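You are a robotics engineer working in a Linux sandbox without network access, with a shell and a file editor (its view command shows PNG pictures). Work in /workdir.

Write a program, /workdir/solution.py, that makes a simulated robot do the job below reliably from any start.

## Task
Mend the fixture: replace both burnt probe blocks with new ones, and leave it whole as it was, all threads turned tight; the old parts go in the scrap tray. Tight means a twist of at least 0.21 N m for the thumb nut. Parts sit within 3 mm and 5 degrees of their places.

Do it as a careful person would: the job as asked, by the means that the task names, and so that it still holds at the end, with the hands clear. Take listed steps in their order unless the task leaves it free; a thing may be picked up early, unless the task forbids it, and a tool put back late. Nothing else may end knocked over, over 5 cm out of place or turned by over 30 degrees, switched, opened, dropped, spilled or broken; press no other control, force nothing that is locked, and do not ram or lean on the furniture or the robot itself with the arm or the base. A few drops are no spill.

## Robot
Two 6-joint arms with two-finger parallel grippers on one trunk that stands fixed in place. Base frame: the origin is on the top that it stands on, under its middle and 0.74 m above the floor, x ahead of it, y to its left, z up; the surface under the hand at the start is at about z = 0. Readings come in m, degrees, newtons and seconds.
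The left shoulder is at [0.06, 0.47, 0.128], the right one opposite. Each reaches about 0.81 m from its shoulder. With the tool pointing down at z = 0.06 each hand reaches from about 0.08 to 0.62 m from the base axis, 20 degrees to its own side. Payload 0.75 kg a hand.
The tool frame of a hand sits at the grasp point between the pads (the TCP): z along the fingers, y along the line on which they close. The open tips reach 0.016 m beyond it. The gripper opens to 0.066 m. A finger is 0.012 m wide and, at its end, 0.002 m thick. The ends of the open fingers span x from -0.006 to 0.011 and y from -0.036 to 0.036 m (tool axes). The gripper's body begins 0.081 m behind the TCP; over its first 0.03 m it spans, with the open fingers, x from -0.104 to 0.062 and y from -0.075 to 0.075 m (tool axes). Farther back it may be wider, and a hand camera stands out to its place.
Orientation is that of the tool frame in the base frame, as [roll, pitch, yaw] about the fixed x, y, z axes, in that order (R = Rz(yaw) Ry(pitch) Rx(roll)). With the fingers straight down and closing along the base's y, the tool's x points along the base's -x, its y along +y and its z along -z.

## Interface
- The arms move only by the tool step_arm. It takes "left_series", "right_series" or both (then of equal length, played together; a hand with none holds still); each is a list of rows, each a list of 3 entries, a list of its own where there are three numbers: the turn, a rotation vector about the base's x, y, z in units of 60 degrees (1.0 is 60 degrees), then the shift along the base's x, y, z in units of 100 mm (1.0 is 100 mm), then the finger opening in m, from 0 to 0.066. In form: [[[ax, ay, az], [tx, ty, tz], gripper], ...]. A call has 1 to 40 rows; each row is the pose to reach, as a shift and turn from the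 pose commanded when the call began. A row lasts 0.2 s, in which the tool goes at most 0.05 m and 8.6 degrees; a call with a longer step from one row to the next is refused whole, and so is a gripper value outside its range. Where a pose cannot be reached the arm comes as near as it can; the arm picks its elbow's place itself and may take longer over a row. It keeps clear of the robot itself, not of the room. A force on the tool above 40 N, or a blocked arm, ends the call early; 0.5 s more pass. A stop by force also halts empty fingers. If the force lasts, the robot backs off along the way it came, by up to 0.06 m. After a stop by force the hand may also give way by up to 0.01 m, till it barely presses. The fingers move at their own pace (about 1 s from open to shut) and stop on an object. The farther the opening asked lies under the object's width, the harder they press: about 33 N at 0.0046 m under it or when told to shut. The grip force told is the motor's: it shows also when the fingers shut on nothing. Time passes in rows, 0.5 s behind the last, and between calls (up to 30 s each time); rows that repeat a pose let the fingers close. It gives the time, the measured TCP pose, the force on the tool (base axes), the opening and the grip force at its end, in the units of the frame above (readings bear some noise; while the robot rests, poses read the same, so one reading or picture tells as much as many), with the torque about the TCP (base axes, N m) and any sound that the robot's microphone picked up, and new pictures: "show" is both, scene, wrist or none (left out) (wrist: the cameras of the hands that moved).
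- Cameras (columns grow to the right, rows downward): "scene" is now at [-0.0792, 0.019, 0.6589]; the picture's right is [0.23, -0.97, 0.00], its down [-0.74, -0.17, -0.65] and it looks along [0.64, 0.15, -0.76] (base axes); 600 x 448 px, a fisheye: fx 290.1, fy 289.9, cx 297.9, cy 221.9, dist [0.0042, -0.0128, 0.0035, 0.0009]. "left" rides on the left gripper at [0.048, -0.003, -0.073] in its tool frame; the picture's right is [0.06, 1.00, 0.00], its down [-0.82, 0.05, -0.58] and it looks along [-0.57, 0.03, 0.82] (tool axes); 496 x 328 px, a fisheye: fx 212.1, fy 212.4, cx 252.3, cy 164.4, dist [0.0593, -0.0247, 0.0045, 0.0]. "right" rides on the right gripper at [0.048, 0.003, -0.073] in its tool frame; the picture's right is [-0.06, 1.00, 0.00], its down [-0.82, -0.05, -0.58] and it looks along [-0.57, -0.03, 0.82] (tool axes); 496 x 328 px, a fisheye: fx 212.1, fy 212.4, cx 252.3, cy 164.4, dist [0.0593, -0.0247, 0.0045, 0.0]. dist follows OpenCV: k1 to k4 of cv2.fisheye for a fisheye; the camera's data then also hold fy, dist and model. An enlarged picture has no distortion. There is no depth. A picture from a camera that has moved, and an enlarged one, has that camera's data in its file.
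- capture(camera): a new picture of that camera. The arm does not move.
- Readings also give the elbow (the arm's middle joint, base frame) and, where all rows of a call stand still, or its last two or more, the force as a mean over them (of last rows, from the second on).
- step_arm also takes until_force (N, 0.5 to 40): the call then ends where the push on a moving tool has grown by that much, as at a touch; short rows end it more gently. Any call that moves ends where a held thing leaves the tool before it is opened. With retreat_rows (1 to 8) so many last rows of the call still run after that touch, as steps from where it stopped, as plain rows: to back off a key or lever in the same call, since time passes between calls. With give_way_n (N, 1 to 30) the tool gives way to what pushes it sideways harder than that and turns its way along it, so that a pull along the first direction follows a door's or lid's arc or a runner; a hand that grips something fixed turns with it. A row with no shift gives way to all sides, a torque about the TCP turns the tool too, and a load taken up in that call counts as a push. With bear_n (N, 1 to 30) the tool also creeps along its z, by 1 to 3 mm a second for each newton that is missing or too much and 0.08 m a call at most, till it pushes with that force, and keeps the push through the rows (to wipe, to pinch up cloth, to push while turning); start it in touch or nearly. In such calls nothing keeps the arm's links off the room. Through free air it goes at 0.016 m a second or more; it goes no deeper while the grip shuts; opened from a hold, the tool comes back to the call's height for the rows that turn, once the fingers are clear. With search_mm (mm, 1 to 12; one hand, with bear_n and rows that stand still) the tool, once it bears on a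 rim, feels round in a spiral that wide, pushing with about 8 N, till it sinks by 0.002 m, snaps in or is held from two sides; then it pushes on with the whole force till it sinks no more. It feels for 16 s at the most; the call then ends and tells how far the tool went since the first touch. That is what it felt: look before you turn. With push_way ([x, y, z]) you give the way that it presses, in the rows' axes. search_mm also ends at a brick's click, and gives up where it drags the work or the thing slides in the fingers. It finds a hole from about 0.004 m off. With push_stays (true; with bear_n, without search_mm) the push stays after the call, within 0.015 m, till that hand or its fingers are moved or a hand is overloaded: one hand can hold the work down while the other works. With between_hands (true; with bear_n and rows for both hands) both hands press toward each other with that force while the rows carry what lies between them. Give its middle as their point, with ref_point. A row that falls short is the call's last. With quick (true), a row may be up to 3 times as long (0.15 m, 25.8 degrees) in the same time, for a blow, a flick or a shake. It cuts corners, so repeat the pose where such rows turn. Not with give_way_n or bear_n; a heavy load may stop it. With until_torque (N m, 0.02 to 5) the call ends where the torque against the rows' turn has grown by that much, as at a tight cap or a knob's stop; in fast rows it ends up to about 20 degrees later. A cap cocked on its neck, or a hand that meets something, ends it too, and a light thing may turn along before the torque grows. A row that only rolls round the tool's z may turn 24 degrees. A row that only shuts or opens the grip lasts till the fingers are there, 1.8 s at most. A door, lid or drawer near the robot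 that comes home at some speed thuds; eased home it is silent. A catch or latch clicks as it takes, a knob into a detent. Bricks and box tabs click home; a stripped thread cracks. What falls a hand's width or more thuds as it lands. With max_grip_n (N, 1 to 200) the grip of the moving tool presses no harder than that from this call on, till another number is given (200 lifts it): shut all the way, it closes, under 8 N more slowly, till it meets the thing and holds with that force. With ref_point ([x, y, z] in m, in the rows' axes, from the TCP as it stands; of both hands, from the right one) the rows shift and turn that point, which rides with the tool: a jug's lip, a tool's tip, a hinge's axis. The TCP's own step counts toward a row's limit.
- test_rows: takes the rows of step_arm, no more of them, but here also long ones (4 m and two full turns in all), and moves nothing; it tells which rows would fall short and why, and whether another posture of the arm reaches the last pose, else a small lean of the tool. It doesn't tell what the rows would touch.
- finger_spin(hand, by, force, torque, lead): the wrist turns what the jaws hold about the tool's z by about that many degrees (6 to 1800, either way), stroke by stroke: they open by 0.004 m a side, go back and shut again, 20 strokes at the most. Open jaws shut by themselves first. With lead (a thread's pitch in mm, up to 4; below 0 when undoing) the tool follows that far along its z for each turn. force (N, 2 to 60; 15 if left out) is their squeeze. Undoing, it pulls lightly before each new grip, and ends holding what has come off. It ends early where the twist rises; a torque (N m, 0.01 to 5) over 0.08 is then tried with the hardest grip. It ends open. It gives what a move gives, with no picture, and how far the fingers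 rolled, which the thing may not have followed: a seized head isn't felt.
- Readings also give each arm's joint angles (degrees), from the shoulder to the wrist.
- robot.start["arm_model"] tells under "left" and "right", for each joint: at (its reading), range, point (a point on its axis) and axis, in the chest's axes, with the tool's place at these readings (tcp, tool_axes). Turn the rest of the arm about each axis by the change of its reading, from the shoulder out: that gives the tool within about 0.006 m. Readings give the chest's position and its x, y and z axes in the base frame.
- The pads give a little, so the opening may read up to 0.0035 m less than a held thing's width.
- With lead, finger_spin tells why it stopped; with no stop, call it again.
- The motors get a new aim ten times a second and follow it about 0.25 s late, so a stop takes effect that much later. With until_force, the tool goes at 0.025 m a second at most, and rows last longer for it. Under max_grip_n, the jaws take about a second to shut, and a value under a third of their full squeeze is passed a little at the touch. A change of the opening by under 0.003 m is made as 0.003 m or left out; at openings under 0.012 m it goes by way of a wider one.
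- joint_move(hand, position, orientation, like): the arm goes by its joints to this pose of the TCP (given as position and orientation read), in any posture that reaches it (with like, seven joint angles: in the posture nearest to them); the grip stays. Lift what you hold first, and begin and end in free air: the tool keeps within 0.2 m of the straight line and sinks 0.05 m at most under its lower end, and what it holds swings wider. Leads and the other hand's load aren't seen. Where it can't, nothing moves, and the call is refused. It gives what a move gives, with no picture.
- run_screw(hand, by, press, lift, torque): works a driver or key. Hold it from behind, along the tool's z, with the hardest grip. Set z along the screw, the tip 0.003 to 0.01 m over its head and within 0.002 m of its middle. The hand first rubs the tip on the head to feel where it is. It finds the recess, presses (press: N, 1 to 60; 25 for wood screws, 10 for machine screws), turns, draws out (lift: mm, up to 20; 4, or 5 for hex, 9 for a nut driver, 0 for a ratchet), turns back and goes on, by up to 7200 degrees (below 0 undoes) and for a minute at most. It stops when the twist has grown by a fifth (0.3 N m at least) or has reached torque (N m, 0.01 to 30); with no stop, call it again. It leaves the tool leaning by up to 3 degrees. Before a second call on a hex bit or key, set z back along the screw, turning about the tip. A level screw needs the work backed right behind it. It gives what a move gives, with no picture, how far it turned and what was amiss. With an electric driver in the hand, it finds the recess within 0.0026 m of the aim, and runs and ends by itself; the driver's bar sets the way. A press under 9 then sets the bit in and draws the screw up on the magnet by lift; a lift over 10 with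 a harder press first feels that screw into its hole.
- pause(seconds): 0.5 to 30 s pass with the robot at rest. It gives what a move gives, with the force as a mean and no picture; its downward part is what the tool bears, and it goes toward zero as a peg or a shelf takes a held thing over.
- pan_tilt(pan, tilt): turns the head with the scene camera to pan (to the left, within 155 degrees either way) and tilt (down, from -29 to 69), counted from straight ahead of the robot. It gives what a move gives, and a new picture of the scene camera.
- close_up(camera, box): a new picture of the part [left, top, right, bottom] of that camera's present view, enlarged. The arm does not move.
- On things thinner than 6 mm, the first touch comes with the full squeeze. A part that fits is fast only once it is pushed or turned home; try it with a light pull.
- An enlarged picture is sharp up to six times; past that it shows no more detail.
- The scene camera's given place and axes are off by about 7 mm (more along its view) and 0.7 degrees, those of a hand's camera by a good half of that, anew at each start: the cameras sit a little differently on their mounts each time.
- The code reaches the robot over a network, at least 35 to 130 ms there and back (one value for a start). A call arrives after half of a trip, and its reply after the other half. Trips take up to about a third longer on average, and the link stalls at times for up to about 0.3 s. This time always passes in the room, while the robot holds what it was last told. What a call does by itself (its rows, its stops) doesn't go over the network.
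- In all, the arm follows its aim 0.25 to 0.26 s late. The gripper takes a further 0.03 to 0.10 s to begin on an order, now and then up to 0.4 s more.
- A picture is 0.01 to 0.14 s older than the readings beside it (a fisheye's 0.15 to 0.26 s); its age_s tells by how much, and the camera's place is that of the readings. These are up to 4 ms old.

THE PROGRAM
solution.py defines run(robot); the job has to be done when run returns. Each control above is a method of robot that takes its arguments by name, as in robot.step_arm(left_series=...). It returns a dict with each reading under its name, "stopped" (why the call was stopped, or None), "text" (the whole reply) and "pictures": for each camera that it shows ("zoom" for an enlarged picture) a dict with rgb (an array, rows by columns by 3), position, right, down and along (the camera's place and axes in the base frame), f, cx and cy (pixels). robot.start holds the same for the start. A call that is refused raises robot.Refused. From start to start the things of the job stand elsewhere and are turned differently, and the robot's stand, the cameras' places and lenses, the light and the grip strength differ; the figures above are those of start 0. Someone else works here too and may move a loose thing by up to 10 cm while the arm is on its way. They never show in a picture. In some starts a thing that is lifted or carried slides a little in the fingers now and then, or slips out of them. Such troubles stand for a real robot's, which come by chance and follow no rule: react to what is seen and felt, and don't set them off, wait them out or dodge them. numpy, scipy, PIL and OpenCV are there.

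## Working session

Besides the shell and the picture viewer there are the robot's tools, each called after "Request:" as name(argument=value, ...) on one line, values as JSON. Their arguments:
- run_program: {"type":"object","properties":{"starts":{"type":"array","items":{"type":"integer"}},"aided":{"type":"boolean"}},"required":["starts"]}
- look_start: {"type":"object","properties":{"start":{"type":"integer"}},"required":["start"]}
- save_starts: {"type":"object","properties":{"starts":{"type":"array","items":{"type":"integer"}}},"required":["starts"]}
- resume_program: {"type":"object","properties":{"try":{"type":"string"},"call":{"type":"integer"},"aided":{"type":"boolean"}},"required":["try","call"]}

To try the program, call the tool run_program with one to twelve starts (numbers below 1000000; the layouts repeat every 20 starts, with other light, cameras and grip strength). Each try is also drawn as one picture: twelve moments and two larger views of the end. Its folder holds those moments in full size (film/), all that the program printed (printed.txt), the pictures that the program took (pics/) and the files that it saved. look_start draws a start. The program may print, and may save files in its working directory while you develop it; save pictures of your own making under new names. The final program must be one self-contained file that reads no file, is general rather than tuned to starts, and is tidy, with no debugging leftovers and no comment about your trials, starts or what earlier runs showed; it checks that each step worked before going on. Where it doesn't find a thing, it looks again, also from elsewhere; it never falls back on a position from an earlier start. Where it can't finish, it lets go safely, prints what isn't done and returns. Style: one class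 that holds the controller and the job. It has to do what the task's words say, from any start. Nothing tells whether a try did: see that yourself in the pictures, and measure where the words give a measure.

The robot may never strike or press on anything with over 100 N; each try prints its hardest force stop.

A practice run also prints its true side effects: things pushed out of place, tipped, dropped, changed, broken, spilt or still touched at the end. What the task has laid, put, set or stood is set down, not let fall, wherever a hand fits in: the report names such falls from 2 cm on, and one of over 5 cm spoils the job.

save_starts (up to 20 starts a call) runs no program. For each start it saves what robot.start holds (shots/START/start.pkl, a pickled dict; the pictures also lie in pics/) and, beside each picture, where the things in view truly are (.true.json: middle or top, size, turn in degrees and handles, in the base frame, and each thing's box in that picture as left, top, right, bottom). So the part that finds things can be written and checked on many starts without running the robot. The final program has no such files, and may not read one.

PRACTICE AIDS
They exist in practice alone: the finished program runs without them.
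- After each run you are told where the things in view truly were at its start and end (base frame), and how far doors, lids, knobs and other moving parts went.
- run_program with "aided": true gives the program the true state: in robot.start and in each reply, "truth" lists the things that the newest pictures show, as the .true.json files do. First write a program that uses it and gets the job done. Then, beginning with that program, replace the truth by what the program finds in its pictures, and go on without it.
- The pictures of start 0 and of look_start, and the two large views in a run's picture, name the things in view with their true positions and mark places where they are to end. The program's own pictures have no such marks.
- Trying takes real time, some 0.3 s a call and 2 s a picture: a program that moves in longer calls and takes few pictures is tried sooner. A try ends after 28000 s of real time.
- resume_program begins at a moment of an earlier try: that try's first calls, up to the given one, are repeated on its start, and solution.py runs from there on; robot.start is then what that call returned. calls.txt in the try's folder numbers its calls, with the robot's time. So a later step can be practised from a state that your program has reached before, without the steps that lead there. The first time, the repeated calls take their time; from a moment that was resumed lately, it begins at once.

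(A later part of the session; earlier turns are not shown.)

```bash
cd /workdir; wc -l dev/*.py; cat dev/a_geom.py
```

```text
   531 dev/a_geom.py
   388 dev/b_robot.py
     6 dev/build.py
   654 dev/c_job.py
    42 dev/ctl.py
    20 dev/drops.py
     7 dev/edit.py
    13 dev/full.py
   121 dev/hooks.py
    34 dev/lib.py
    15 dev/mont.py
    13 dev/plot.py
    10 dev/stat.py
   170 dev/vis.py
    20 dev/x1.py
    18 dev/x10.py
    11 dev/x11.py
     8 dev/x12.py
    28 dev/x13.py
     2 dev/x14.py
    35 dev/x2.py
    31 dev/x3.py
    16 dev/x4.py
    18 dev/x5.py
    11 dev/x6.py
    18 dev/x7.py
    14 dev/x8.py
    16 dev/x9.py
  2270 total
"""Mend the probe fixture: take it apart, swap the burnt probe blocks, and build it up again.

The arms are soft and their readings are off by some degrees, so every fine move is measured with
the hand's camera: edge models of the fingers, the fixture and the parts are fitted to its pictures.
Poses are 4 x 4 matrices, lengths are in metres.
"""
from collections import namedtuple
from functools import lru_cache

import cv2
import numpy as np
from numpy.linalg import inv, norm
from scipy.ndimage import gaussian_filter1d, uniform_filter1d
from scipy.optimize import least_squares
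from scipy.spatial.transform import Rotation


# ---------------------------------------------------------------------------------------- geometry

def pose(position=(0, 0, 0), axes=None):
    T = np.eye(4)
    T[:3, 3] = position
    if axes is not None:
        T[:3, :3] = axes
    return T


def shift(x=0.0, y=0.0, z=0.0):
    return pose((x, y, z))


def spin(degrees):
    """A turn about z."""
    return twist([0, 0, 0, 0, 0, np.radians(degrees)])


def swing(degrees):
    """A turn about y."""
    return twist([0, 0, 0, 0, np.radians(degrees), 0])


def twist(v):
    return pose(v[:3], cv2.Rodrigues(np.array(v[3:], float))[0])


def untwist(T):
    return np.r_[T[:3, 3], Rotation.from_matrix(T[:3, :3]).as_rotvec()]


def gap(A, B):
    """The shift and the turn, in base axes, that take pose B to pose A."""
    return np.r_[A[:3, 3] - B[:3, 3], Rotation.from_matrix(A[:3, :3] @ B[:3, :3].T).as_rotvec()]


def distance(A, B):
    """How far apart two poses are, seen from above."""
    return norm(A[:2, 3] - B[:2, 3])


def moved(T, v):
    return pose(T[:3, 3] + v[:3], twist(v)[:3, :3] @ T[:3, :3])


def at_height(T, z):
    return pose((T[0, 3], T[1, 3], z), T[:3, :3])


def level(T):
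    """The upright pose with the same place and heading."""
    return pose(T[:3, 3]) @ spin(heading(T))


def apply(T, points):
    return np.asarray(points) @ T[:3, :3].T + T[:3, 3]


def heading(T):
    """The turn about the vertical, of a part that stands or a tool that points down."""
    return np.degrees(np.arctan2(-T[0, 1], T[1, 1]))


def lean(T):
    """Degrees by which a part is off upright."""
    return np.degrees(np.arccos(np.clip(T[2, 2], -1, 1)))


def pitch(T):
    """Degrees by which a tool is swung about its closing line, from pointing down."""
    return np.degrees(np.arctan2(T[2, 0], -T[2, 2]))


def wrap(degrees, period=360):
    return (degrees + period / 2) % period - period / 2


def grid(*axes):
    return np.stack(np.meshgrid(*axes, indexing="ij"), -1).reshape(-1, len(axes))


def span(limit, step):
    n = int(round(limit / step))
    return np.arange(-n, n + 1) * step


def twists(vectors):
    T = np.tile(np.eye(4), (len(vectors), 1, 1))
    T[:, :3, 3] = vectors[:, :3]
    T[:, :3, :3] = Rotation.from_rotvec(vectors[:, 3:]).as_matrix()
    return T


def spread(mm, degrees):
    """Six standard deviations of a pose, from one or three in millimetres and in degrees."""
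    return np.r_[np.ones(3) * mm / 1000, np.radians(np.ones(3) * degrees)]


# ------------------------------------------------------------------------------------------ shapes

def rect(size_x, size_y, x=0.0, y=0.0):
    return np.array([[-1, -1], [1, -1], [1, 1], [-1, 1]]) * [size_x / 2, size_y / 2] + [x, y]


def ring(diameter, x=0.0, y=0.0, sides=16):
    a = (np.arange(sides) + 0.5) * 2 * np.pi / sides
    return np.c_[np.cos(a), np.sin(a)] * diameter / 2 + [x, y]


def prism(outline, z0, z1, hue, holes=(), foot=True, upper=None):
    """A convex solid. One without a hue only hides things; without foot its lower edges aren't used."""
    n = len(outline)
    i = np.arange(n)
    j = (i + 1) % n
    low = np.c_[outline, np.full(n, z0)]
    high = np.c_[outline if upper is None else upper, np.full(n, z1)]
    normals = np.cross(low[j] - low, high - low)
    normals /= norm(normals, axis=1)[:, None]
    planes = np.r_[np.c_[normals, -(normals * low).sum(1)], [[0, 0, 1, -z1], [0, 0, -1, z0]]]
    edges = [np.c_[high, high[j], i, np.full(n, n)], np.c_[low, high, i, (i - 1) % n]]
    if foot:
        edges.append(np.c_[low, low[j], i, np.full(n, n + 1)])
    return dict(hue=hue, planes=planes, edges=np.concatenate(edges), height=z1 - z0, thin=False,
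                middle=(low + high).mean(0) / 2, top=high.mean(0),
                holes=[np.c_[h, np.full(len(h), z1)] for h in holes])


def placed(solids, T):
    """The solids, moved by T."""
    back = inv(T)
    return [dict(s, planes=s["planes"] @ back, middle=apply(T, s["middle"]), top=apply(T, s["top"]),
                 edges=np.c_[apply(T, s["edges"][:, :3]), apply(T, s["edges"][:, 3:6]), s["edges"][:, 6:]],
                 holes=[apply(T, h) for h in s["holes"]]) for s in solids]


def unseen(solids):
    return [dict(s, hue=None) for s in solids]


def corners(solids):
    return np.unique(np.concatenate([s["edges"][:, :6].reshape(-1, 3) for s in solids]), axis=0)


def clearance(points, solids):
    """The least gap between some points and some solids; below zero where they cut."""
    return min((points @ s["planes"][:, :3].T + s["planes"][:, 3]).max(1).min() for s in solids)


def walls(size_x, size_y, height):
    """The rim of a tray."""
    return [prism(outline, 0, height, None) for side in (-1, 1) for outline in (
        rect(0.006, size_y, x=side * (size_x / 2 - 0.003)), rect(size_x, 0.006, y=side * (size_y / 2 - 0.003)))]


def finger_tips(opening, length=0.024, margin=0.0):
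    """The tapering ends of both fingers, in the tool frame."""
    solids = []
    for side in (-1, 1):
        cuts = []
        for back in (length, 0.0):
            x0, x1 = -0.0013 - 0.357 * back - margin, 0.0087 + 0.196 * back + margin
            y0, y1 = -0.00015 + 0.099 * back - margin, 0.00146 + 0.45 * back + margin
            cuts.append(rect(x1 - x0, y1 - y0, (x0 + x1) / 2, side * (opening + y0 + y1) / 2))
        solids.append(prism(cuts[0], TIP - length, TIP + margin, "dark", foot=False, upper=cuts[1]))
    return solids


def gripper(opening):
    """What the gripper hides from its own camera."""
    knuckles = [prism(rect(0.03, 0.07, 0.017, side * (opening / 2 + 0.041)), -0.055, -0.032, None)
                for side in (-1, 1)]
    return unseen(finger_tips(opening, 0.065, 0.0004)) + knuckles


@lru_cache
def hull_points(opening):
    """Points all over the fingers and the near face of the gripper's body, in the tool frame."""
    cuts = [corners(finger_tips(opening, length)) for length in np.arange(0.003, 0.075, 0.004)]
    body = grid(np.linspace(-0.104, 0.062, 12), np.linspace(-0.075, 0.075, 11), [-0.081])
    return np.unique(np.concatenate(cuts + [body]), axis=0)


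def finger_room(G, opening, solids):
    """The least gap between some solids and a gripper that comes to the pose G along its z."""
    points = hull_points(opening)
    return clearance(apply(G, np.r_[points, points - [0, 0, 0.035]]), solids)


TIP = 0.016                       # the finger tips lie this far beyond the TCP
TIPS = shift(0.0037, 0, TIP)      # their middle, in the tool frame
DOWN = np.diag([-1.0, 1, -1, 1])  # a tool that points down
STUDS = (-0.07, 0.07)             # along the fixture
POCKETS = (-0.034, 0.0, 0.034)
PITCH = 0.00125

BASE = ([prism(rect(0.11, 0.2), 0.0, 0.0295, "pale"), prism(rect(0.043, 0.099), 0.03, 0.038, "dark")]
        + [prism(ring(0.018, 0, y, 8), 0.03, 0.049, None) for y in STUDS]
        + [prism(ring(0.008, 0, y, 6), 0.049, 0.079, None) for y in STUDS])
WINDOWS = [ring(0.023, 0, y) for y in POCKETS]
STUD_HOLES = [ring(0.009, 0, y, 8) for y in STUDS]


def block_shape(body_hue, pin_hue):
    pins = [prism(ring(0.0026, x, y, 6), 0.018, 0.038, pin_hue, foot=False, upper=ring(0.0018, x, y, 6))
            for x in (-0.008, 0, 0.008) for y in (-0.004, 0.004)]
    return [prism(rect(0.036, 0.024), 0, 0.018, body_hue)] + [dict(pin, thin=True) for pin in pins]


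# Each part has its origin under its middle and is gripped across its x. Heights in the fixture: entry,
# where it first meets it; stop, where it comes to rest when put on; seat, where it belongs.
# hold is the height above its underside at which the finger tips take it.
KINDS = {
    "nut": dict(solids=[prism(ring(0.0305, sides=12), 0, 0.016, "gold", [ring(0.0088, sides=8)], foot=False)],
                hue="gold", size=(0.03, 0.03, 0.016), period=30,
                entry=0.08, stop=0.0745, seat=0.067, hold=0.005, opening=0.044),
    "nest plate": dict(solids=[prism(rect(0.054, 0.176), 0, 0.010, "blue", WINDOWS + STUD_HOLES)],
                       hue="blue", size=(0.054, 0.176, 0.010), period=180,
                       entry=0.08, stop=0.057, seat=0.057, hold=0.0015, opening=0.066),
    "guide plate": dict(solids=[prism(rect(0.05, 0.176), 0, 0.008, "gold", WINDOWS + STUD_HOLES)],
                        hue="gold", size=(0.05, 0.176, 0.008), period=180,
                        entry=0.08, stop=0.049, seat=0.049, hold=0.0015, opening=0.066),
    "block": dict(solids=block_shape("pale", "gold"), hue="pale", size=(0.036, 0.024, 0.018), period=180,
                  entry=0.049, stop=0.03, seat=0.03, hold=0.0095, opening=0.05),
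    "burnt block": dict(solids=block_shape("brown", "black"), hue="brown", size=(0.036, 0.024, 0.018), period=180,
                        entry=0.049, stop=0.03, seat=0.03, hold=0.0115, opening=0.05),
}
SCRAP_TRAY = dict(solids=[prism(rect(0.112, 0.142), 0, 0.025, "red", foot=False, upper=rect(0.12, 0.15))],
                  kind="scrap tray", hue="red", size=(0.12, 0.15, 0.025))
BLOCK_TRAY = dict(hue="blue", size=(0.1, 0.15, 0.016))
TRAY_FLOOR = 0.004


# ---------------------------------------------------------------------------------------- pictures

def camera_pose(picture):
    u, _, v = np.linalg.svd(np.array([picture["right"], picture["down"], picture["along"]]).T)
    return pose(picture["position"], u @ v)


def project(picture, points):
    """Pixels of points that are given in the camera's frame."""
    x, y, z = np.moveaxis(np.asarray(points, float), -1, 0)
    if "dist" in picture:
        r = np.hypot(x, y) + 1e-12
        angle = np.arctan2(r, z)
        scale = angle * np.polyval(np.r_[picture["dist"][::-1], 1], angle ** 2) / r
    else:
        scale = 1 / np.maximum(z, 1e-4)
    return np.stack([picture["cx"] + picture["f"] * scale * x,
                     picture["cy"] + picture.get("fy", picture["f"]) * scale * y], -1)


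def ramp(x, zero, one):
    return np.clip((x - zero) / (one - zero), 0, 1)


def hue_map(rgb, hue):
    """How well each pixel suits a hue, from 0 to 1."""
    rgb = np.asarray(rgb, np.float32)
    r, g, b = np.moveaxis(np.log(rgb + 8), -1, 0)
    if hue == "blue":
        return ramp(b - g, 0.12, 0.3) * ramp(b - r, 0.3, 0.5)
    if hue == "gold":
        return ramp(g - b, 0.25, 0.45) * ramp(r - g, -0.25, -0.08)
    if hue == "green":
        return ramp(g - r, 0.15, 0.3) * ramp(b - g, 0.08, -0.05)
    if hue == "red":
        return ramp(r - g, 0.55, 0.8) * ramp(g - b, 0.6, 0.4)
    if hue == "brown":
        return ramp(r - g, 0.08, 0.18) * ramp(r - g, 0.65, 0.5) * ramp(g - b, 0.02, 0.12) * ramp(g - b, 0.75, 0.55)
    if hue == "black":
        return ramp(rgb.mean(-1), 45, 25)
    if hue == "pale":
        return ramp(abs(r - g), 0.3, 0.18) * ramp(abs(b - g), 0.4, 0.27) * ramp(rgb.mean(-1), 45, 70)
    return ramp(rgb.mean(-1), 115, 90) * ramp(g - r, 0.33, 0.2) * ramp(b - r, 0.5, 0.35)


def pixels(image, uv):
    uv = uv.astype(np.float32)
    return cv2.remap(image, uv[..., 0], uv[..., 1], cv2.INTER_LINEAR)


def hidden(points, eye, solids):
    """Which points have a solid between them and the eye."""
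    out = np.zeros(len(points), bool)
    for solid in solids:
        planes = solid["planes"]
        a = points @ planes[:, :3].T + planes[:, 3]
        b = planes[:, :3] @ eye + planes[:, 3]
        t = a / np.where(abs(a - b) < 1e-12, 1e-12, a - b)
        enter = np.where((a > 0) & (b <= 0), t, 0).max(1)
        leave = np.where((a <= 0) & (b > 0), t, 1).min(1)
        out |= ~((a > 0) & (b > 0)).any(1) & (enter < leave)
    return out


def edge_points(solid, eye, step):
    """Rows of point, tangent, inward direction and a flag that marks the outline."""
    edges = solid["edges"]
    facing = solid["planes"] @ np.r_[eye, 1]
    one, other = facing[edges[:, 6].astype(int)], facing[edges[:, 7].astype(int)]
    outline = (one > 0) != (other > 0)
    broad = one * solid["height"] > 0.002 * norm(eye - solid["middle"])
    crease = (edges[:, 7] == len(facing) - 2) & (other > 0) & broad
    lines = [np.c_[edges[which, :6], np.tile(np.r_[inner, flag], (which.sum(), 1))]
             for which, inner, flag in ((outline, solid["middle"], 1), (crease, solid["top"], 0))]
    if facing[-2] > 0:
        lines += [np.c_[h, np.roll(h, -1, 0), 3 * h - 2 * h.mean(0), np.zeros(len(h))] for h in solid["holes"]]
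    lines = np.concatenate(lines)
    way = lines[:, 3:6] - lines[:, :3]
    length, ray = norm(way, axis=1), eye - lines[:, :3]
    n = np.maximum(1, np.round(norm(np.cross(way, ray), axis=1) / norm(ray, axis=1) / step)).astype(int)
    k = np.repeat(np.arange(len(lines)), n)
    points = lines[k, :3] + way[k] * ((np.arange(len(k)) - (np.cumsum(n) - n)[k] + 0.5) / n[k])[:, None]
    inward = lines[k, 6:9] - points
    return np.c_[points, way[k] / length[k, None], inward / norm(inward, axis=1)[:, None], lines[k, 9]]


def visible_edges(view, solids, T, step):
    """The edges of solids at pose T that a view shows: points, pixels, outward normals, hues and two flags."""
    M = inv(view["camera"]) @ T
    eye = inv(M)[:3, 3]
    rows, hues = [], []
    for solid in solids:
        if solid["hue"]:
            e = edge_points(solid, eye, step)
            toward = eye - e[:, :3]
            near = e[:, :3] + 0.0008 * toward / norm(toward, axis=1)[:, None] + 0.0003 * e[:, 6:9]
            covered = hidden(near, eye, [s for s in solids if s is not solid])
            e = e[~covered & ~hidden(apply(T, near), view["camera"][:3, 3], view["screens"])]
            rows.append(np.c_[e, np.full(len(e), solid["thin"])])
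            hues += [solid["hue"]] * len(e)
    e, hues = np.concatenate(rows), np.array(hues)
    local = apply(M, e[:, :3])
    uv = project(view, local)
    along = project(view, apply(M, e[:, :3] + 1e-4 * e[:, 3:6])) - uv
    inward = project(view, apply(M, e[:, :3] + 1e-4 * e[:, 6:9])) - uv
    normal = along[:, ::-1] * [-1, 1] / (norm(along, axis=1)[:, None] + 1e-12)
    normal *= np.where((inward * normal).sum(1) > 0, -1, 1)[:, None]
    shown = (local[:, 2] > 0.01) & (uv > 4).all(1) & (uv < np.array(view["rgb"].shape[1::-1]) - 5).all(1)
    return e[shown, :3], uv[shown], normal[shown], hues[shown], e[shown, 9] > 0, e[shown, 10] > 0


def seek_edges(view, uv, normal, outline, hues, reach):
    """Search along the normals for edges with the right hue inside; gives offsets and scores."""
    s = span(reach + 5, 0.5)
    line = uv[:, None] + s[None, :, None] * normal[:, None]
    along = (normal[:, ::-1] * [-1, 1])[:, None]
    image = view["rgb"].astype(np.float32)
    profile = sum(pixels(image, line + k * along) for k in (-1, 0, 1)) / 3
    slope = 2 * norm(gaussian_filter1d(profile, 1.2, axis=1, order=1), axis=2)
    suits = np.zeros(slope.shape)
    for hue in set(hues):
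        suits[hues == hue] = hue_map(profile[hues == hue], hue)
    suits = uniform_filter1d(suits, 5, axis=1)
    inside = np.roll(suits, 5, 1)
    fall = np.maximum(inside - np.roll(suits, -5, 1), 0)
    gate = np.where(outline[:, None], np.maximum(fall, 0.15 * inside), (inside + fall) / 2)
    peak = (slope >= np.roll(slope, 1, 1)) & (slope > np.roll(slope, -1, 1)) & (slope > 4) & (abs(s) <= reach)
    score = peak * gate * slope / (slope + 12)
    i = np.arange(len(uv))
    j = np.clip((score * np.exp(-0.5 * (s / reach) ** 2)).argmax(1), 1, len(s) - 2)
    before, at, after = slope[i, j - 1], slope[i, j], slope[i, j + 1]
    return s[j] + 0.25 * np.clip((before - after) / np.minimum(before - 2 * at + after, -1e-6), -2, 2), score[i, j]


def outline_scores(view, solids, T, candidates, blur=3.0):
    """For candidate poses near T: how well the outline parts the solids' hue from its surroundings."""
    points, _, normal, hues, outline, _ = visible_edges(view, solids, T, 0.004)
    score = np.zeros(len(candidates))
    M = inv(view["camera"]) @ candidates
    for hue in set(hues[outline]):
        k = outline & (hues == hue)
        uv = project(view, points[k] @ M[:, :3, :3].transpose(0, 2, 1) + M[:, None, :3, 3])
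        suits = cv2.GaussianBlur(hue_map(view["rgb"], hue).astype(np.float32), (0, 0), blur)
        score += (pixels(suits, uv - 1.5 * blur * normal[k]) - pixels(suits, uv + 1.5 * blur * normal[k])).sum(1)
    return score / max(outline.sum(), 10)


# share: of the edge points, those that agree (thin pins may fail to show); merit: the same of all
# points, but lower where they are few; information: what the pictures tell of the pose, in its own axes.
Fit = namedtuple("Fit", "pose share merit information")


def best(fits):
    return max(fits, key=lambda f: f.merit)


def fit(sights, prior, sigma, start=None, reach=12, step=0.003):
    """Fit one pose to the edges in sights, a list of (view, solids)."""
    T = prior if start is None else start
    stiffness = np.diag(sigma ** -2.0)
    for r in [reach * 0.55 ** k for k in range(8) if reach * 0.55 ** k > 2.6] + [2.5, 2.5]:
        found, scores, thick = [], [], []
        for view, solids in sights:
            points, uv, normal, hues, outline, thin = visible_edges(view, solids, T, step)
            if len(points):
                offset, score = seek_edges(view, uv, normal, outline, hues, r)
                found.append((view, inv(view["camera"]), points, normal, (uv * normal).sum(1) + offset))
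                scores.append(score)
                thick.append(~thin)
        if sum(map(len, scores)) < 12:
            return Fit(T, 0.0, 0.0, np.zeros((6, 6)))
        scores, thick = np.concatenate(scores), np.concatenate(thick)

        def misses(at):
            return np.concatenate([(project(v, apply(back @ at, p)) * n).sum(1) - o for v, back, p, n, o in found])

        for scale in (r / 1.5, r / 2.5, r / 4):
            e = misses(T)
            J = np.stack([(misses(T @ twist(d)) - e) / 1e-5 for d in np.eye(6) * 1e-5], 1)
            weight = scores / (1 + (e / scale) ** 2) ** 2 / (2 * max(scale, 0.6)) ** 2
            information = J.T @ (J * weight[:, None])
            pull = J.T @ (weight * e) + stiffness @ untwist(inv(prior) @ T)
            T = T @ twist(-np.linalg.solve(information + stiffness, pull))
    agree = (abs(misses(T)) < 1.3) & (scores > 0.08)
    share = max(agree.mean(), agree[thick].sum() / max(thick.sum(), 30))
    return Fit(T, share, agree.sum() / (len(agree) + 40), information)


def silhouettes(view, hue):
    """Outlines of the patches of a hue in a picture. Pale ones are also split into warm and cold."""
    masks = [hue_map(view["rgb"], hue) > 0.5]
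    if hue == "pale":
        red, _, blue = np.moveaxis(np.log(cv2.GaussianBlur(view["rgb"], (0, 0), 1) + 8.0), -1, 0)
        masks += [masks[0] & (red - blue + 0.2 * (red - 5) > cut) for cut in (-0.06, 0.0, 0.06, 0.12, 0.18)]
    found = []
    for mask in masks:
        mask = cv2.morphologyEx(mask.astype(np.uint8), cv2.MORPH_OPEN, np.ones((5, 5), np.uint8))
        for contour in cv2.findContours(mask, cv2.RETR_LIST, cv2.CHAIN_APPROX_SIMPLE)[0]:
            reach = (contour[:, 0] @ ring(2).T).max(0)
            if cv2.contourArea(contour, True) < -150 and all(abs(reach - other).max() > 3 for other in found):
                found.append(reach)
    return found


def fill_silhouette(view, solid, reach, turns):
    """Place a solid, turned in given ways, so that it fills an outline; gives poses and misfits, the best first.

    The outline is given by how far it reaches in sixteen directions of an undistorted picture.
    """
    ways, camera = ring(2), view["camera"]
    points = (corners([solid]) - solid["middle"]) @ turns.transpose(0, 2, 1)
    uv, depth = np.tile(reach @ ways / 8, (len(turns), 1)), np.full(len(turns), 0.2)
    for _ in range(4):
        ray = np.c_[(uv - [view["cx"], view["cy"]]) / view["f"], np.ones(len(uv))]
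        to_mat = (camera[2, 3] + points[..., 2].min(1)) / np.maximum(-ray @ camera[2, :3], 0.1)
        depth = np.minimum(np.maximum(depth, 0.1), to_mat)
        middles = ray * depth[:, None]
        own = (project(view, points @ camera[:3, :3] + middles[:, None]) @ ways.T).max(1)
        uv, depth = uv + (reach - own) @ ways / 8, depth * own.mean(1) / reach.mean()
    poses = np.tile(np.eye(4), (len(turns), 1, 1))
    poses[:, :3, :3], poses[:, :3, 3] = turns, apply(camera, middles) - turns @ solid["middle"]
    misfit = np.sqrt(abs(reach - own) + 0.5).mean(1) + 10 * (poses[:, 2, 3] > 0.12)
    return poses[misfit.argsort()], np.sort(misfit)


def match_silhouettes(view, part, wanted):
    """For each patch of a part's colour in a wanted place: the best upright pose, and the best of any."""
    body, random = part["solids"][0], np.random.default_rng(0)
    turns = Rotation.from_quat(random.normal(size=(4000, 4))).as_matrix()
    faces = [(0, 0), (90, 0), (-90, 0), (0, 90), (0, -90)] if "block" in part["kind"] else [(0, 0)]
    turns = turns[turns[:, 2, 2] > (-0.5 if "block" in part["kind"] else -0.1)]
    rough = [(*fill_silhouette(view, body, reach, turns[:400]), reach) for reach in silhouettes(view, part["hue"])]
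    rough = sorted((entry for entry in rough if wanted(entry[0][0])), key=lambda entry: entry[1][0])
    for _, _, reach in rough[:8]:
        guesses = []
        for face in faces:
            lying = Rotation.from_euler("xyz", [(*face, yaw) for yaw in range(0, 180, 12)], degrees=True)
            guesses += list(fill_silhouette(view, body, reach, lying.as_matrix())[0][:4])
        for T in fill_silhouette(view, body, reach, turns)[0][:20]:
            nearby = Rotation.from_rotvec(random.normal(0, 0.07, (80, 3))).as_matrix() @ T[:3, :3]
            guesses.append(fill_silhouette(view, body, reach, nearby)[0][0])
        sights = [(view, part["solids"])]
        yield (best(fit(sights, T, spread(10, [1, 1, 10]), reach=10, step=0.002) for T in guesses[:4]).pose,
               best(fit(sights, T, spread(10, 10), reach=10, step=0.002) for T in guesses).pose)


def plan_view(view, z):
    """The picture, laid onto the level z and sampled on MAP."""
    local = apply(inv(view["camera"]), np.dstack([MAP, np.full(MAP.shape[:2], z)]))
    return pixels(view["rgb"], np.where(local[..., 2:] > 0.01, project(view, local), -9))


CELL = 0.002
MAP = np.stack(np.meshgrid(np.arange(-0.2, 0.7, CELL), np.arange(-0.6, 0.6, CELL), indexing="ij"), -1)


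def patches(view, hue, z, least, most):
    """Poses (x across, y along) of the patches of a hue on level z whose two sides lie between bounds."""
    mask = (hue_map(plan_view(view, z), hue) > 0.5).astype(np.uint8)
    out = []
    for contour in cv2.findContours(mask, cv2.RETR_EXTERNAL, cv2.CHAIN_APPROX_SIMPLE)[0]:
        (column, row), (wide, high), angle = cv2.minAreaRect(contour)
        sides = (np.sort([wide, high]) + 1) * CELL
        if all(sides > least) and all(sides < most):
            x, y = MAP[0, 0] + np.array([row, column]) * CELL
            out.append(shift(x, y) @ spin(wrap((0 if wide > high else 90) - angle, 180)))
    return out


def on_map(image, points):
    """The values that an image on MAP has at some points."""
    cells = np.round((np.asarray(points)[..., :2] - MAP[0, 0]) / CELL).astype(int)
    return image[tuple(np.moveaxis(np.clip(cells, 0, np.array(image.shape) - 1), -1, 0))]


def mark(mask, T, outline):
    """Fill an outline, given in the frame T, into a mask on MAP."""
    cells = (apply(T, np.c_[outline, np.zeros(len(outline))])[:, :2] - MAP[0, 0]) / CELL
    return cv2.fillPoly(mask, [np.round(cells[:, ::-1]).astype(np.int32)], 1)
```

```bash
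cd /workdir; cat dev/b_robot.py
```

```text
# ----------------------------------------------------------------------------------------- the job

JOINTS = [0, 1, 3, 4, 5, 6]       # those of the seven readings that move
SIDE = {"left": 1, "right": -1}
WIDE = [98, 0, 398, 300]          # the part of a hand camera's view that holds the work
TRAVEL = 0.13                     # height of the TCP between places
STRETCH = 0.602                   # the most from shoulder to wrist
HAND = 0.2                        # from the wrist to the TCP
REACH = 0.565                     # of an upright tool at TRAVEL, from the arm's foot
SWING = 34                        # degrees by which the tool can be swung just over the mat
ASKEW = 4                         # degrees of lean from which a part doesn't count as standing
GAZES = ((0, 58), (20, 50), (-20, 50), (0, 40))   # pan and tilt of the head
LOW, HIGH = -168, 162             # the wrist's angles at the ends of a stroke
LEAD = PITCH * (HIGH - LOW) / 360
TWIST = 0.38                      # N m at the wrist for a tight nut, with room for friction and noise


class Trouble(Exception):
    """A step didn't work out."""


class FixtureRepair:
    """The controller of both arms, and the job."""

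    def __init__(self, robot):
        self.robot = robot
        self.state = robot.start
        self.lens = dict(robot.start["pictures"])
        self.random = np.random.default_rng(0)
        self.hands = {}
        for hand in SIDE:
            model = robot.start["arm_model"][hand]
            chest = np.array(robot.start["chest position"])
            axes = np.array(model["axis"])[JOINTS]
            u, _, v = np.linalg.svd(np.array(model["tool_axes"]).T)
            self.hands[hand] = dict(
                axes=axes / norm(axes, axis=1)[:, None], points=np.array(model["point"])[JOINTS] + chest,
                zero=np.radians(model["at"])[JOINTS], limits=np.radians(model["range"])[JOINTS],
                home=pose(model["tcp"] + chest, u @ v),
                mount=inv(self.reading(hand)) @ camera_pose(self.lens[hand]),
                errors=np.zeros(9), sightings=[], local=np.eye(4), rest=self.reading(hand), doubt=np.inf,
                sag=np.zeros(3), opening=0.066, part=None, grasp=None)
        self.head = np.eye(4)
        self.fixture = self.mat = self.headroom = None
        self.scrap_tray, self.block_tray = (dict(tray, pose=None, seen=True) for tray in (SCRAP_TRAY, BLOCK_TRAY))
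        self.parts = []
        self.to_do = ["take the nuts and plates off", "put the burnt blocks in the scrap tray",
                      "fit the new blocks", "put the plates back", "screw the nuts down tight"]

    # -- readings and kinematics

    def call(self, control, **arguments):
        try:
            reply = getattr(self.robot, control)(**arguments)
        except self.robot.Refused as refusal:
            raise Trouble(str(refusal)) from None
        if "left_position" in reply:
            self.state = reply
        return reply

    def reading(self, hand):
        axes = Rotation.from_euler("xyz", self.state[hand + "_orientation"], degrees=True).as_matrix()
        return pose(self.state[hand + "_position"], axes)

    def joints(self, hand):
        return np.radians(self.state[hand + "_joint angles"])[JOINTS]

    def wrist(self, hand):
        """The last joint's angle, counted about the tool's z."""
        arm = self.hands[hand]
        return np.degrees(self.joints(hand)[5]) * np.sign(arm["axes"][5] @ arm["home"][:3, 2])

    def width(self, hand):
        return self.state[hand + "_grip_width"]

    def chain(self, hand, q):
        """The tool's pose and its Jacobian at these joint angles."""
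        arm = self.hands[hand]
        T, axes, points = np.eye(4), [], []
        for axis, point, angle in zip(arm["axes"], arm["points"], q - arm["zero"]):
            axes.append(T[:3, :3] @ axis)
            points.append(apply(T, point))
            turn = cv2.Rodrigues(axis * angle)[0]
            T = T @ pose(point - turn @ point, turn)
        T = T @ arm["home"]
        return T, np.c_[np.cross(axes, T[:3, 3] - points), axes].T

    def corrected(self, hand, q, reading, errors):
        """Where the tool truly is, given six joint offsets and three of the arm's foot."""
        return pose(errors[6:]) @ self.chain(hand, q + errors[:6])[0] @ inv(self.chain(hand, q)[0]) @ reading

    def tool(self, hand):
        arm = self.hands[hand]
        return arm["local"] @ self.corrected(hand, self.joints(hand), self.reading(hand), arm["errors"])

    def solve(self, hand, target):
        """The joint readings that bring the tool to the target, and how far it stays short."""
        arm = self.hands[hand]
        goal = pose(-arm["errors"][6:]) @ inv(arm["local"]) @ target
        x, y = goal[:2, 3] - arm["points"][0, :2]
        azimuth = np.degrees(np.arctan2(y, x))
        roll = wrap(heading(goal) - azimuth) * SIDE[hand]
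        q = np.radians([-SIDE[hand] * azimuth, 10, 90, 0, 80, roll])
        for _ in range(30):
            T, J = self.chain(hand, q + arm["errors"][:6])
            miss = gap(goal, T)
            if norm(miss) < 1e-5:
                break
            q = q + np.clip(np.linalg.solve(J.T @ J + 1e-5 * np.eye(6), J.T @ miss), -0.3, 0.3)
            q = np.clip(q, np.maximum(arm["limits"][:, 0], [-9, -9, 0.35, -9, -9, -9]), arm["limits"][:, 1])
        return q, norm(miss)

    def radius(self, hand, T):
        return norm(T[:2, 3] - self.hands[hand]["points"][0, :2])

    def nearer(self, T):
        return min(SIDE, key=lambda hand: self.radius(hand, T) + 0.002 * SIDE[hand])

    # -- motion

    def play(self, hand, steps, **options):
        """Run rows of shifts and turns; those that would overstretch the arm are drawn in.

        rest follows where the tool would be without friction; doubt tells how unsure that has become.
        """
        arm, steps = self.hands[hand], np.array(steps, float)
        for v in steps:
            x, y, z = apply(moved(arm["rest"], v), (0, 0, -HAND)) - arm["points"][1]
            v[:2] -= np.array([x, y]) * max(1 - np.sqrt(STRETCH ** 2 - z ** 2) / np.hypot(x, y), 0)
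        rows = [[(v[3:] / np.radians(60)).tolist(), (v[:3] * 10).tolist(), arm["opening"]] for v in steps]
        reply = self.call("step_arm", **{hand + "_series": rows}, **options)
        short = "out of reach" in reply["text"]
        arm["rest"] = moved(arm["rest"], steps[-1])
        arm["doubt"] += (norm(steps[-1, :3]) / 0.04) ** 2 + (norm(steps[-1, 3:]) / 0.2) ** 2
        if reply["stopped"] or short:
            arm["rest"] = shift(z=-0.02 * self.radius(hand, self.reading(hand))) @ self.reading(hand)
            arm["doubt"] = np.inf
        if arm["part"] and not self.holds(hand, arm["part"]):
            raise Trouble(f"the {arm['part']['kind']} left the fingers")
        if short or (reply["stopped"] and not options):
            raise Trouble(reply["stopped"] or "a pose is out of reach")
        return reply

    def way_to(self, hand, target):
        """The shift and turn that the command needs for the tool to reach the target."""
        q, _ = self.solve(hand, target)
        goal = self.chain(hand, q)[0] @ inv(self.chain(hand, self.joints(hand))[0]) @ self.reading(hand)
        return gap(goal, self.hands[hand]["rest"])

    def glide(self, hand, target, pace):
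        """Go straight to the target; friction leaves the tool some millimetres off."""
        way = self.way_to(hand, target)
        n = int(np.ceil(max(norm(way[:3]) / pace, np.degrees(norm(way[3:])) / 7, 1)))
        share = np.cumsum(np.r_[0.4, np.ones(n - 1), 0.6])
        share = share / share[-1]
        for first in range(0, len(share), 40):
            done = share[first - 1] if first else 0
            self.play(hand, np.outer(share[first:first + 40] - done, way))

    def detour(self, hand, start, end):
        """How far the middle of a way has to be put aside, to keep it clear of tall things."""
        if self.headroom is None:
            return np.zeros(2)
        offsets = grid(span(0.2, 0.02), span(0.2, 0.02))
        vias, k = (start + end) / 2 + offsets, np.linspace(0, 1, 12)[:, None, None]
        cost = 0.15 * norm(offsets, axis=1) + (norm(vias - self.hands[hand]["points"][0, :2], axis=1) > REACH)
        for point in (start, end):
            nearness = np.maximum(0.13 - on_map(self.headroom, vias + k * (point - vias)), 0) / 0.02
            cost += norm(point - vias, axis=1) * (1 + (nearness ** 2).mean(0))
        return offsets[cost.argmin()]

    def move(self, hand, target, pace=0.03):
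        """Go to the target, in two legs where something is in the way or the wrist turns far."""
        now = self.tool(hand)
        change = np.degrees(self.solve(hand, target)[0] - self.joints(hand))
        turn = SIDE[hand] * (change[5] - change[0])
        aside = self.detour(hand, now[:2, 3], target[:2, 3]) if distance(now, target) > 0.05 else np.zeros(2)
        if abs(turn) > 150 or aside.any():
            halfway = shift(*aside) @ pose((now[:3, 3] + target[:3, 3]) / 2)
            self.glide(hand, halfway @ spin(heading(now) + turn / 2) @ DOWN, pace)
        self.glide(hand, target, pace)

    def dither(self, hand, path, sizes):
        """Follow a path while all joints swing to and fro, which frees them of their friction."""
        load = np.interp(self.radius(hand, self.reading(hand)), [0.3, 0.55], [0, 1])
        degrees = [0.25, 0.55 + 0.45 * load, -0.7 - 0.25 * load, -0.4, 0.5, 0.3]
        wave = self.chain(hand, self.joints(hand))[1] @ np.radians(degrees)
        self.play(hand, path + np.outer(sizes * (-1) ** np.arange(len(sizes)), wave))

    def shake(self, hand, way, pace=0.004, fade=15):
        """A short, exact move."""
        n = int(np.clip(np.ceil(norm(way[:3]) / pace), 1, 24))
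        sizes = np.r_[np.full(n, 2.0), np.linspace(2.2, 0.3, fade), 0]
        self.dither(hand, np.outer(np.minimum(np.arange(1, len(sizes) + 1) / n, 1), way), sizes)

    def settle(self, hand, target, across=0.001, height=0.002, pace=0.004):
        """Bring the tool to a nearby target in free air, to within the given bounds."""
        arm = self.hands[hand]
        for slack in (1, 1, 1.2, 1.5, 2, 3):
            self.shake(hand, self.way_to(hand, target), pace)
            arm["doubt"] = max(1 / (1 + 1 / arm["doubt"]), 0.4)
            arm["rest"] = moved(arm["rest"], arm["doubt"] * gap(self.reading(hand), arm["rest"]))
            miss = gap(target, self.tool(hand)) / slack
            if norm(miss[:2]) < across and abs(miss[2]) < height and norm(miss[3:]) < np.radians(0.6):
                return
        if norm(miss[:3]) > 0.002:
            raise Trouble("the hand doesn't get to its aim")

    def roll(self, hand, angle, opening=None, rise=0.0, pace=22, **options):
        """Set the fingers, then turn the last joint to an angle, and no other joint with it."""
        arm = self.hands[hand]
        degrees = angle - self.wrist(hand)
        n = int(np.ceil(abs(degrees) / pace + 1e-6))
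        share = np.arange(1 if opening is None else 0, n + 1) / n
        arm["opening"] = arm["opening"] if opening is None else opening
        axis = arm["rest"][:3, 2] + arm["sag"]
        rest = shift(z=rise) @ arm["rest"] @ spin(degrees)
        reply = self.play(hand, np.outer(share, np.r_[0, 0, rise, axis / norm(axis) * np.radians(degrees)]), **options)
        if not reply["stopped"]:
            arm["rest"] = rest
        return reply

    def learn_sag(self, hand, angle):
        """Roll in free air; the tool's wobble tells how far it hangs off its commanded axis."""
        arm = self.hands[hand]
        before, degrees = self.reading(hand), angle - self.wrist(hand)
        arm["sag"] = np.zeros(3)
        self.roll(hand, angle)
        wobble = complex(*(self.reading(hand)[:3, 2] - before[:3, 2])[:2])
        off = wobble / (np.exp(-1j * np.radians(degrees)) - 1)
        arm["sag"] = np.clip([off.real, off.imag, 0], -0.04, 0.04)
        arm["rest"] = self.reading(hand)

    def grip(self, hand, opening):
        self.hands[hand]["opening"] = opening
        for _ in range(3):
            before = self.width(hand)
            self.play(hand, np.zeros((1, 6)))
            if abs(self.width(hand) - opening) < 0.0015 or abs(self.width(hand) - before) < 0.0005:
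                break
            if opening == 0 and self.state[hand + "_finger_force"] > 15:
                break

    def lift(self, hand, height, rows):
        self.play(hand, np.outer(np.arange(1, rows + 1) / rows, [0, 0, height, 0, 0, 0]))

    def rise(self, hand, z=TRAVEL):
        for _ in range(3):
            now = self.tool(hand)
            if now[2, 3] > z - 0.004:
                break
            self.lift(hand, min(z - now[2, 3] + 0.004, 0.2), 6)

    def go(self, hand, target):
        """Travel to a pose in free air, by way of a safe height."""
        self.rise(hand)
        if norm(gap(target, self.tool(hand))[:2]) > 0.02 and target[2, 3] < TRAVEL - 0.005:
            self.move(hand, at_height(target, TRAVEL))
        self.move(hand, target)

    def park(self, hand, turn=0):
        spot = shift(0.32, 0.46 * SIDE[hand], 0.29) @ spin(turn) @ DOWN
        if turn or norm(gap(spot, self.tool(hand))[:3]) > 0.03:
            self.rise(hand, 0.17)
            self.move(hand, spot, 0.04)

    def use(self, hand):
        """Get the other hand out of this one's way."""
        self.park("left" if hand == "right" else "right")

    # -- seeing

    def from_hand(self, hand, picture):
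        """A picture of the hand's camera with that camera's true pose, and the things that block its view."""
        arm, tool = self.hands[hand], self.tool(hand)
        screens = placed(gripper(self.width(hand)), tool)
        held = placed(arm["part"]["solids"], tool @ arm["grasp"]) if arm["part"] else []
        return dict(picture, camera=tool @ arm["mount"], screens=screens + held, fingers=screens)

    def hand_view(self, hand):
        return self.from_hand(hand, self.call("close_up", camera=hand, box=WIDE)["pictures"]["zoom"])

    def scene_view(self, gaze):
        if norm(np.subtract(self.state["head pan, tilt"], gaze)) > 2:
            self.call("pan_tilt", pan=gaze[0], tilt=gaze[1])
        picture = self.lens["scene"] = self.call("capture", camera="scene")["pictures"]["scene"]
        return dict(picture, camera=self.head @ camera_pose(picture), screens=[])

    def scene_detail(self, point, radius):
        """An enlarged part of the scene camera's view, round a point."""
        lens = self.lens["scene"]
        local = apply(inv(self.head @ camera_pose(lens)), point)
        half = np.clip(lens["f"] * radius / norm(local), 40, 150)
        middle = np.clip(project(lens, local), half, np.array(lens["rgb"].shape[1::-1]) - half)
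        box = [int(v) for v in np.r_[middle - half, middle + half]]
        picture = self.call("close_up", camera="scene", box=box)["pictures"]["zoom"]
        return dict(picture, camera=self.head @ camera_pose(picture), screens=[])

    def calibrate_camera(self, hand):
        """Find where the hand's camera sits, from the outlines of the fingers at two openings."""
        arm, steps = self.hands[hand], span(0.013, 0.001)
        candidates = twists(grid(steps, steps, steps, [0], [0], [0]))
        for turn in (0, -60, -110, 40):  # each has another background
            self.park(hand, turn * SIDE[hand])
            sights = []
            for opening, box in ((0.03, [168, 70, 338, 240]), (0.066, [138, 40, 368, 270])):
                self.grip(hand, opening)
                picture = self.call("close_up", camera=hand, box=box)["pictures"]["zoom"]
                sights.append((dict(picture, camera=arm["mount"], screens=[]), finger_tips(self.width(hand))))
            scores = sum(outline_scores(view, tips, np.eye(4), candidates) for view, tips in sights)
            found = fit(sights, np.eye(4), spread(6, 0.25), candidates[scores.argmax()], 10, 0.001)
            if found.share > 0.7:
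                arm["mount"] = inv(found.pose) @ arm["mount"]
                return
        raise Trouble("the fingers can't be made out")

    def stack(self, but=None):
        """The parts that are on the fixture, in its frame."""
        return [solid for part in self.parts if part["fitted"] and part is not but
                for solid in placed(part["solids"], shift(z=part["raised"]) @ part["place"])]

    def sight_fixture(self, hand, view):
        """Measure the true pose of the hand against the fixture; improve the arm's model and the view by it."""
        arm, tool = self.hands[hand], self.tool(hand)
        solids = BASE + self.stack()
        fits = [fit([(view, solids)], self.fixture, spread(2, 0.6))] if len(arm["sightings"]) > 1 else []
        if not fits or fits[0].share < 0.75:
            turns = twists(np.radians(grid([0], [0], [0], span(16, 2), span(16, 2), span(9, 3))))
            candidates = view["camera"] @ turns @ inv(view["camera"]) @ self.fixture
            guess = candidates[outline_scores(view, solids, self.fixture, candidates, 4).argmax()]
            fits.append(fit([(view, solids)], self.fixture, spread(15, 6), guess, 24))
        T, share, _, information = best(fits)
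        if share < 0.6:
            return False
        T = fit([(view, BASE + unseen(self.stack()))], T, spread(1, 0.3), reach=3).pose  # the parts have some play
        true = self.fixture @ inv(T) @ tool
        covariance = inv(information + np.diag(spread(20, 8) ** -2.0)) + np.diag(spread(0.3, 0.12) ** 2)
        arm["sightings"].append((self.joints(hand), self.reading(hand), true, np.linalg.cholesky(inv(covariance)).T))
        self.refit_arm(hand)
        arm["local"] = true @ inv(self.corrected(hand, self.joints(hand), self.reading(hand), arm["errors"]))
        view.update(self.from_hand(hand, view))
        return True

    def refit_arm(self, hand):
        arm = self.hands[hand]
        sigma = np.r_[np.radians([2, 1, 1, 6, 2.5, 4]), 0.006, 0.006, 0.003]
        sightings = arm["sightings"][:3] + arm["sightings"][3:][-7:]

        def misses(errors):
            out = [errors / sigma]
            for q, reading, true, weight in sightings:
                miss = true @ inv(self.corrected(hand, q, reading, errors))
                out.append(weight @ untwist(inv(self.fixture) @ miss @ self.fixture))
            return np.concatenate(out)

        arm["errors"] = least_squares(misses, arm["errors"], x_scale=sigma, loss="soft_l1", max_nfev=8).x

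    def find_fixture(self):
        """Find the fixture with the scene camera, and correct that camera's pose by it."""
        solids = BASE + self.stack()
        nearby = twists(grid(span(0.02, 0.004), span(0.02, 0.004), [0], [0], [0], np.radians(span(6, 3))))
        for gaze in GAZES:
            view = self.scene_view(gaze)
            guesses = []
            for T in patches(view, "blue", 0.067, (0.035, 0.11), (0.1, 0.24)):
                scores = outline_scores(view, solids, T, T @ nearby, 1.0)
                guesses.append((scores.max(), T @ nearby[scores.argmax()]))
            for _, guess in sorted(guesses, key=lambda g: -g[0])[:2]:
                view = self.scene_detail(apply(guess, (0, 0, 0.04)), 0.14)
                T, share = fit([(view, solids)], guess, spread([20, 20, 8], [0.7, 0.7, 10]), reach=24)[:2]
                if share > 0.65:
                    ray = T[:3, 3] - view["camera"][:3, 3]
                    self.fixture = at_height(pose(-0.3 * ray * T[2, 3] / ray[2]) @ level(T), 0)
                    self.head = self.fixture @ inv(T)
                    return
        raise Trouble("the fixture isn't in sight")

    def calibrate_arm(self, hand):
        """Look at the fixture from three poses, or more where it can't be made out."""
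        side = SIDE[hand]
        self.use(hand)
        for x, y, z, turn in ((0, 0.11, 0.19, -90), (0, 0.14, 0.14, -65), (0, 0.07, 0.135, -90),
                              (0.02, 0.15, 0.2, -100), (0, 0.1, 0.16, -80)):
            self.move(hand, self.fixture @ shift(x, side * y, z) @ spin(side * turn) @ DOWN)
            self.sight_fixture(hand, self.hand_view(hand))
            if len(self.hands[hand]["sightings"]) > 2:
                return
        raise Trouble("the fixture can't be made out from the hand")
```

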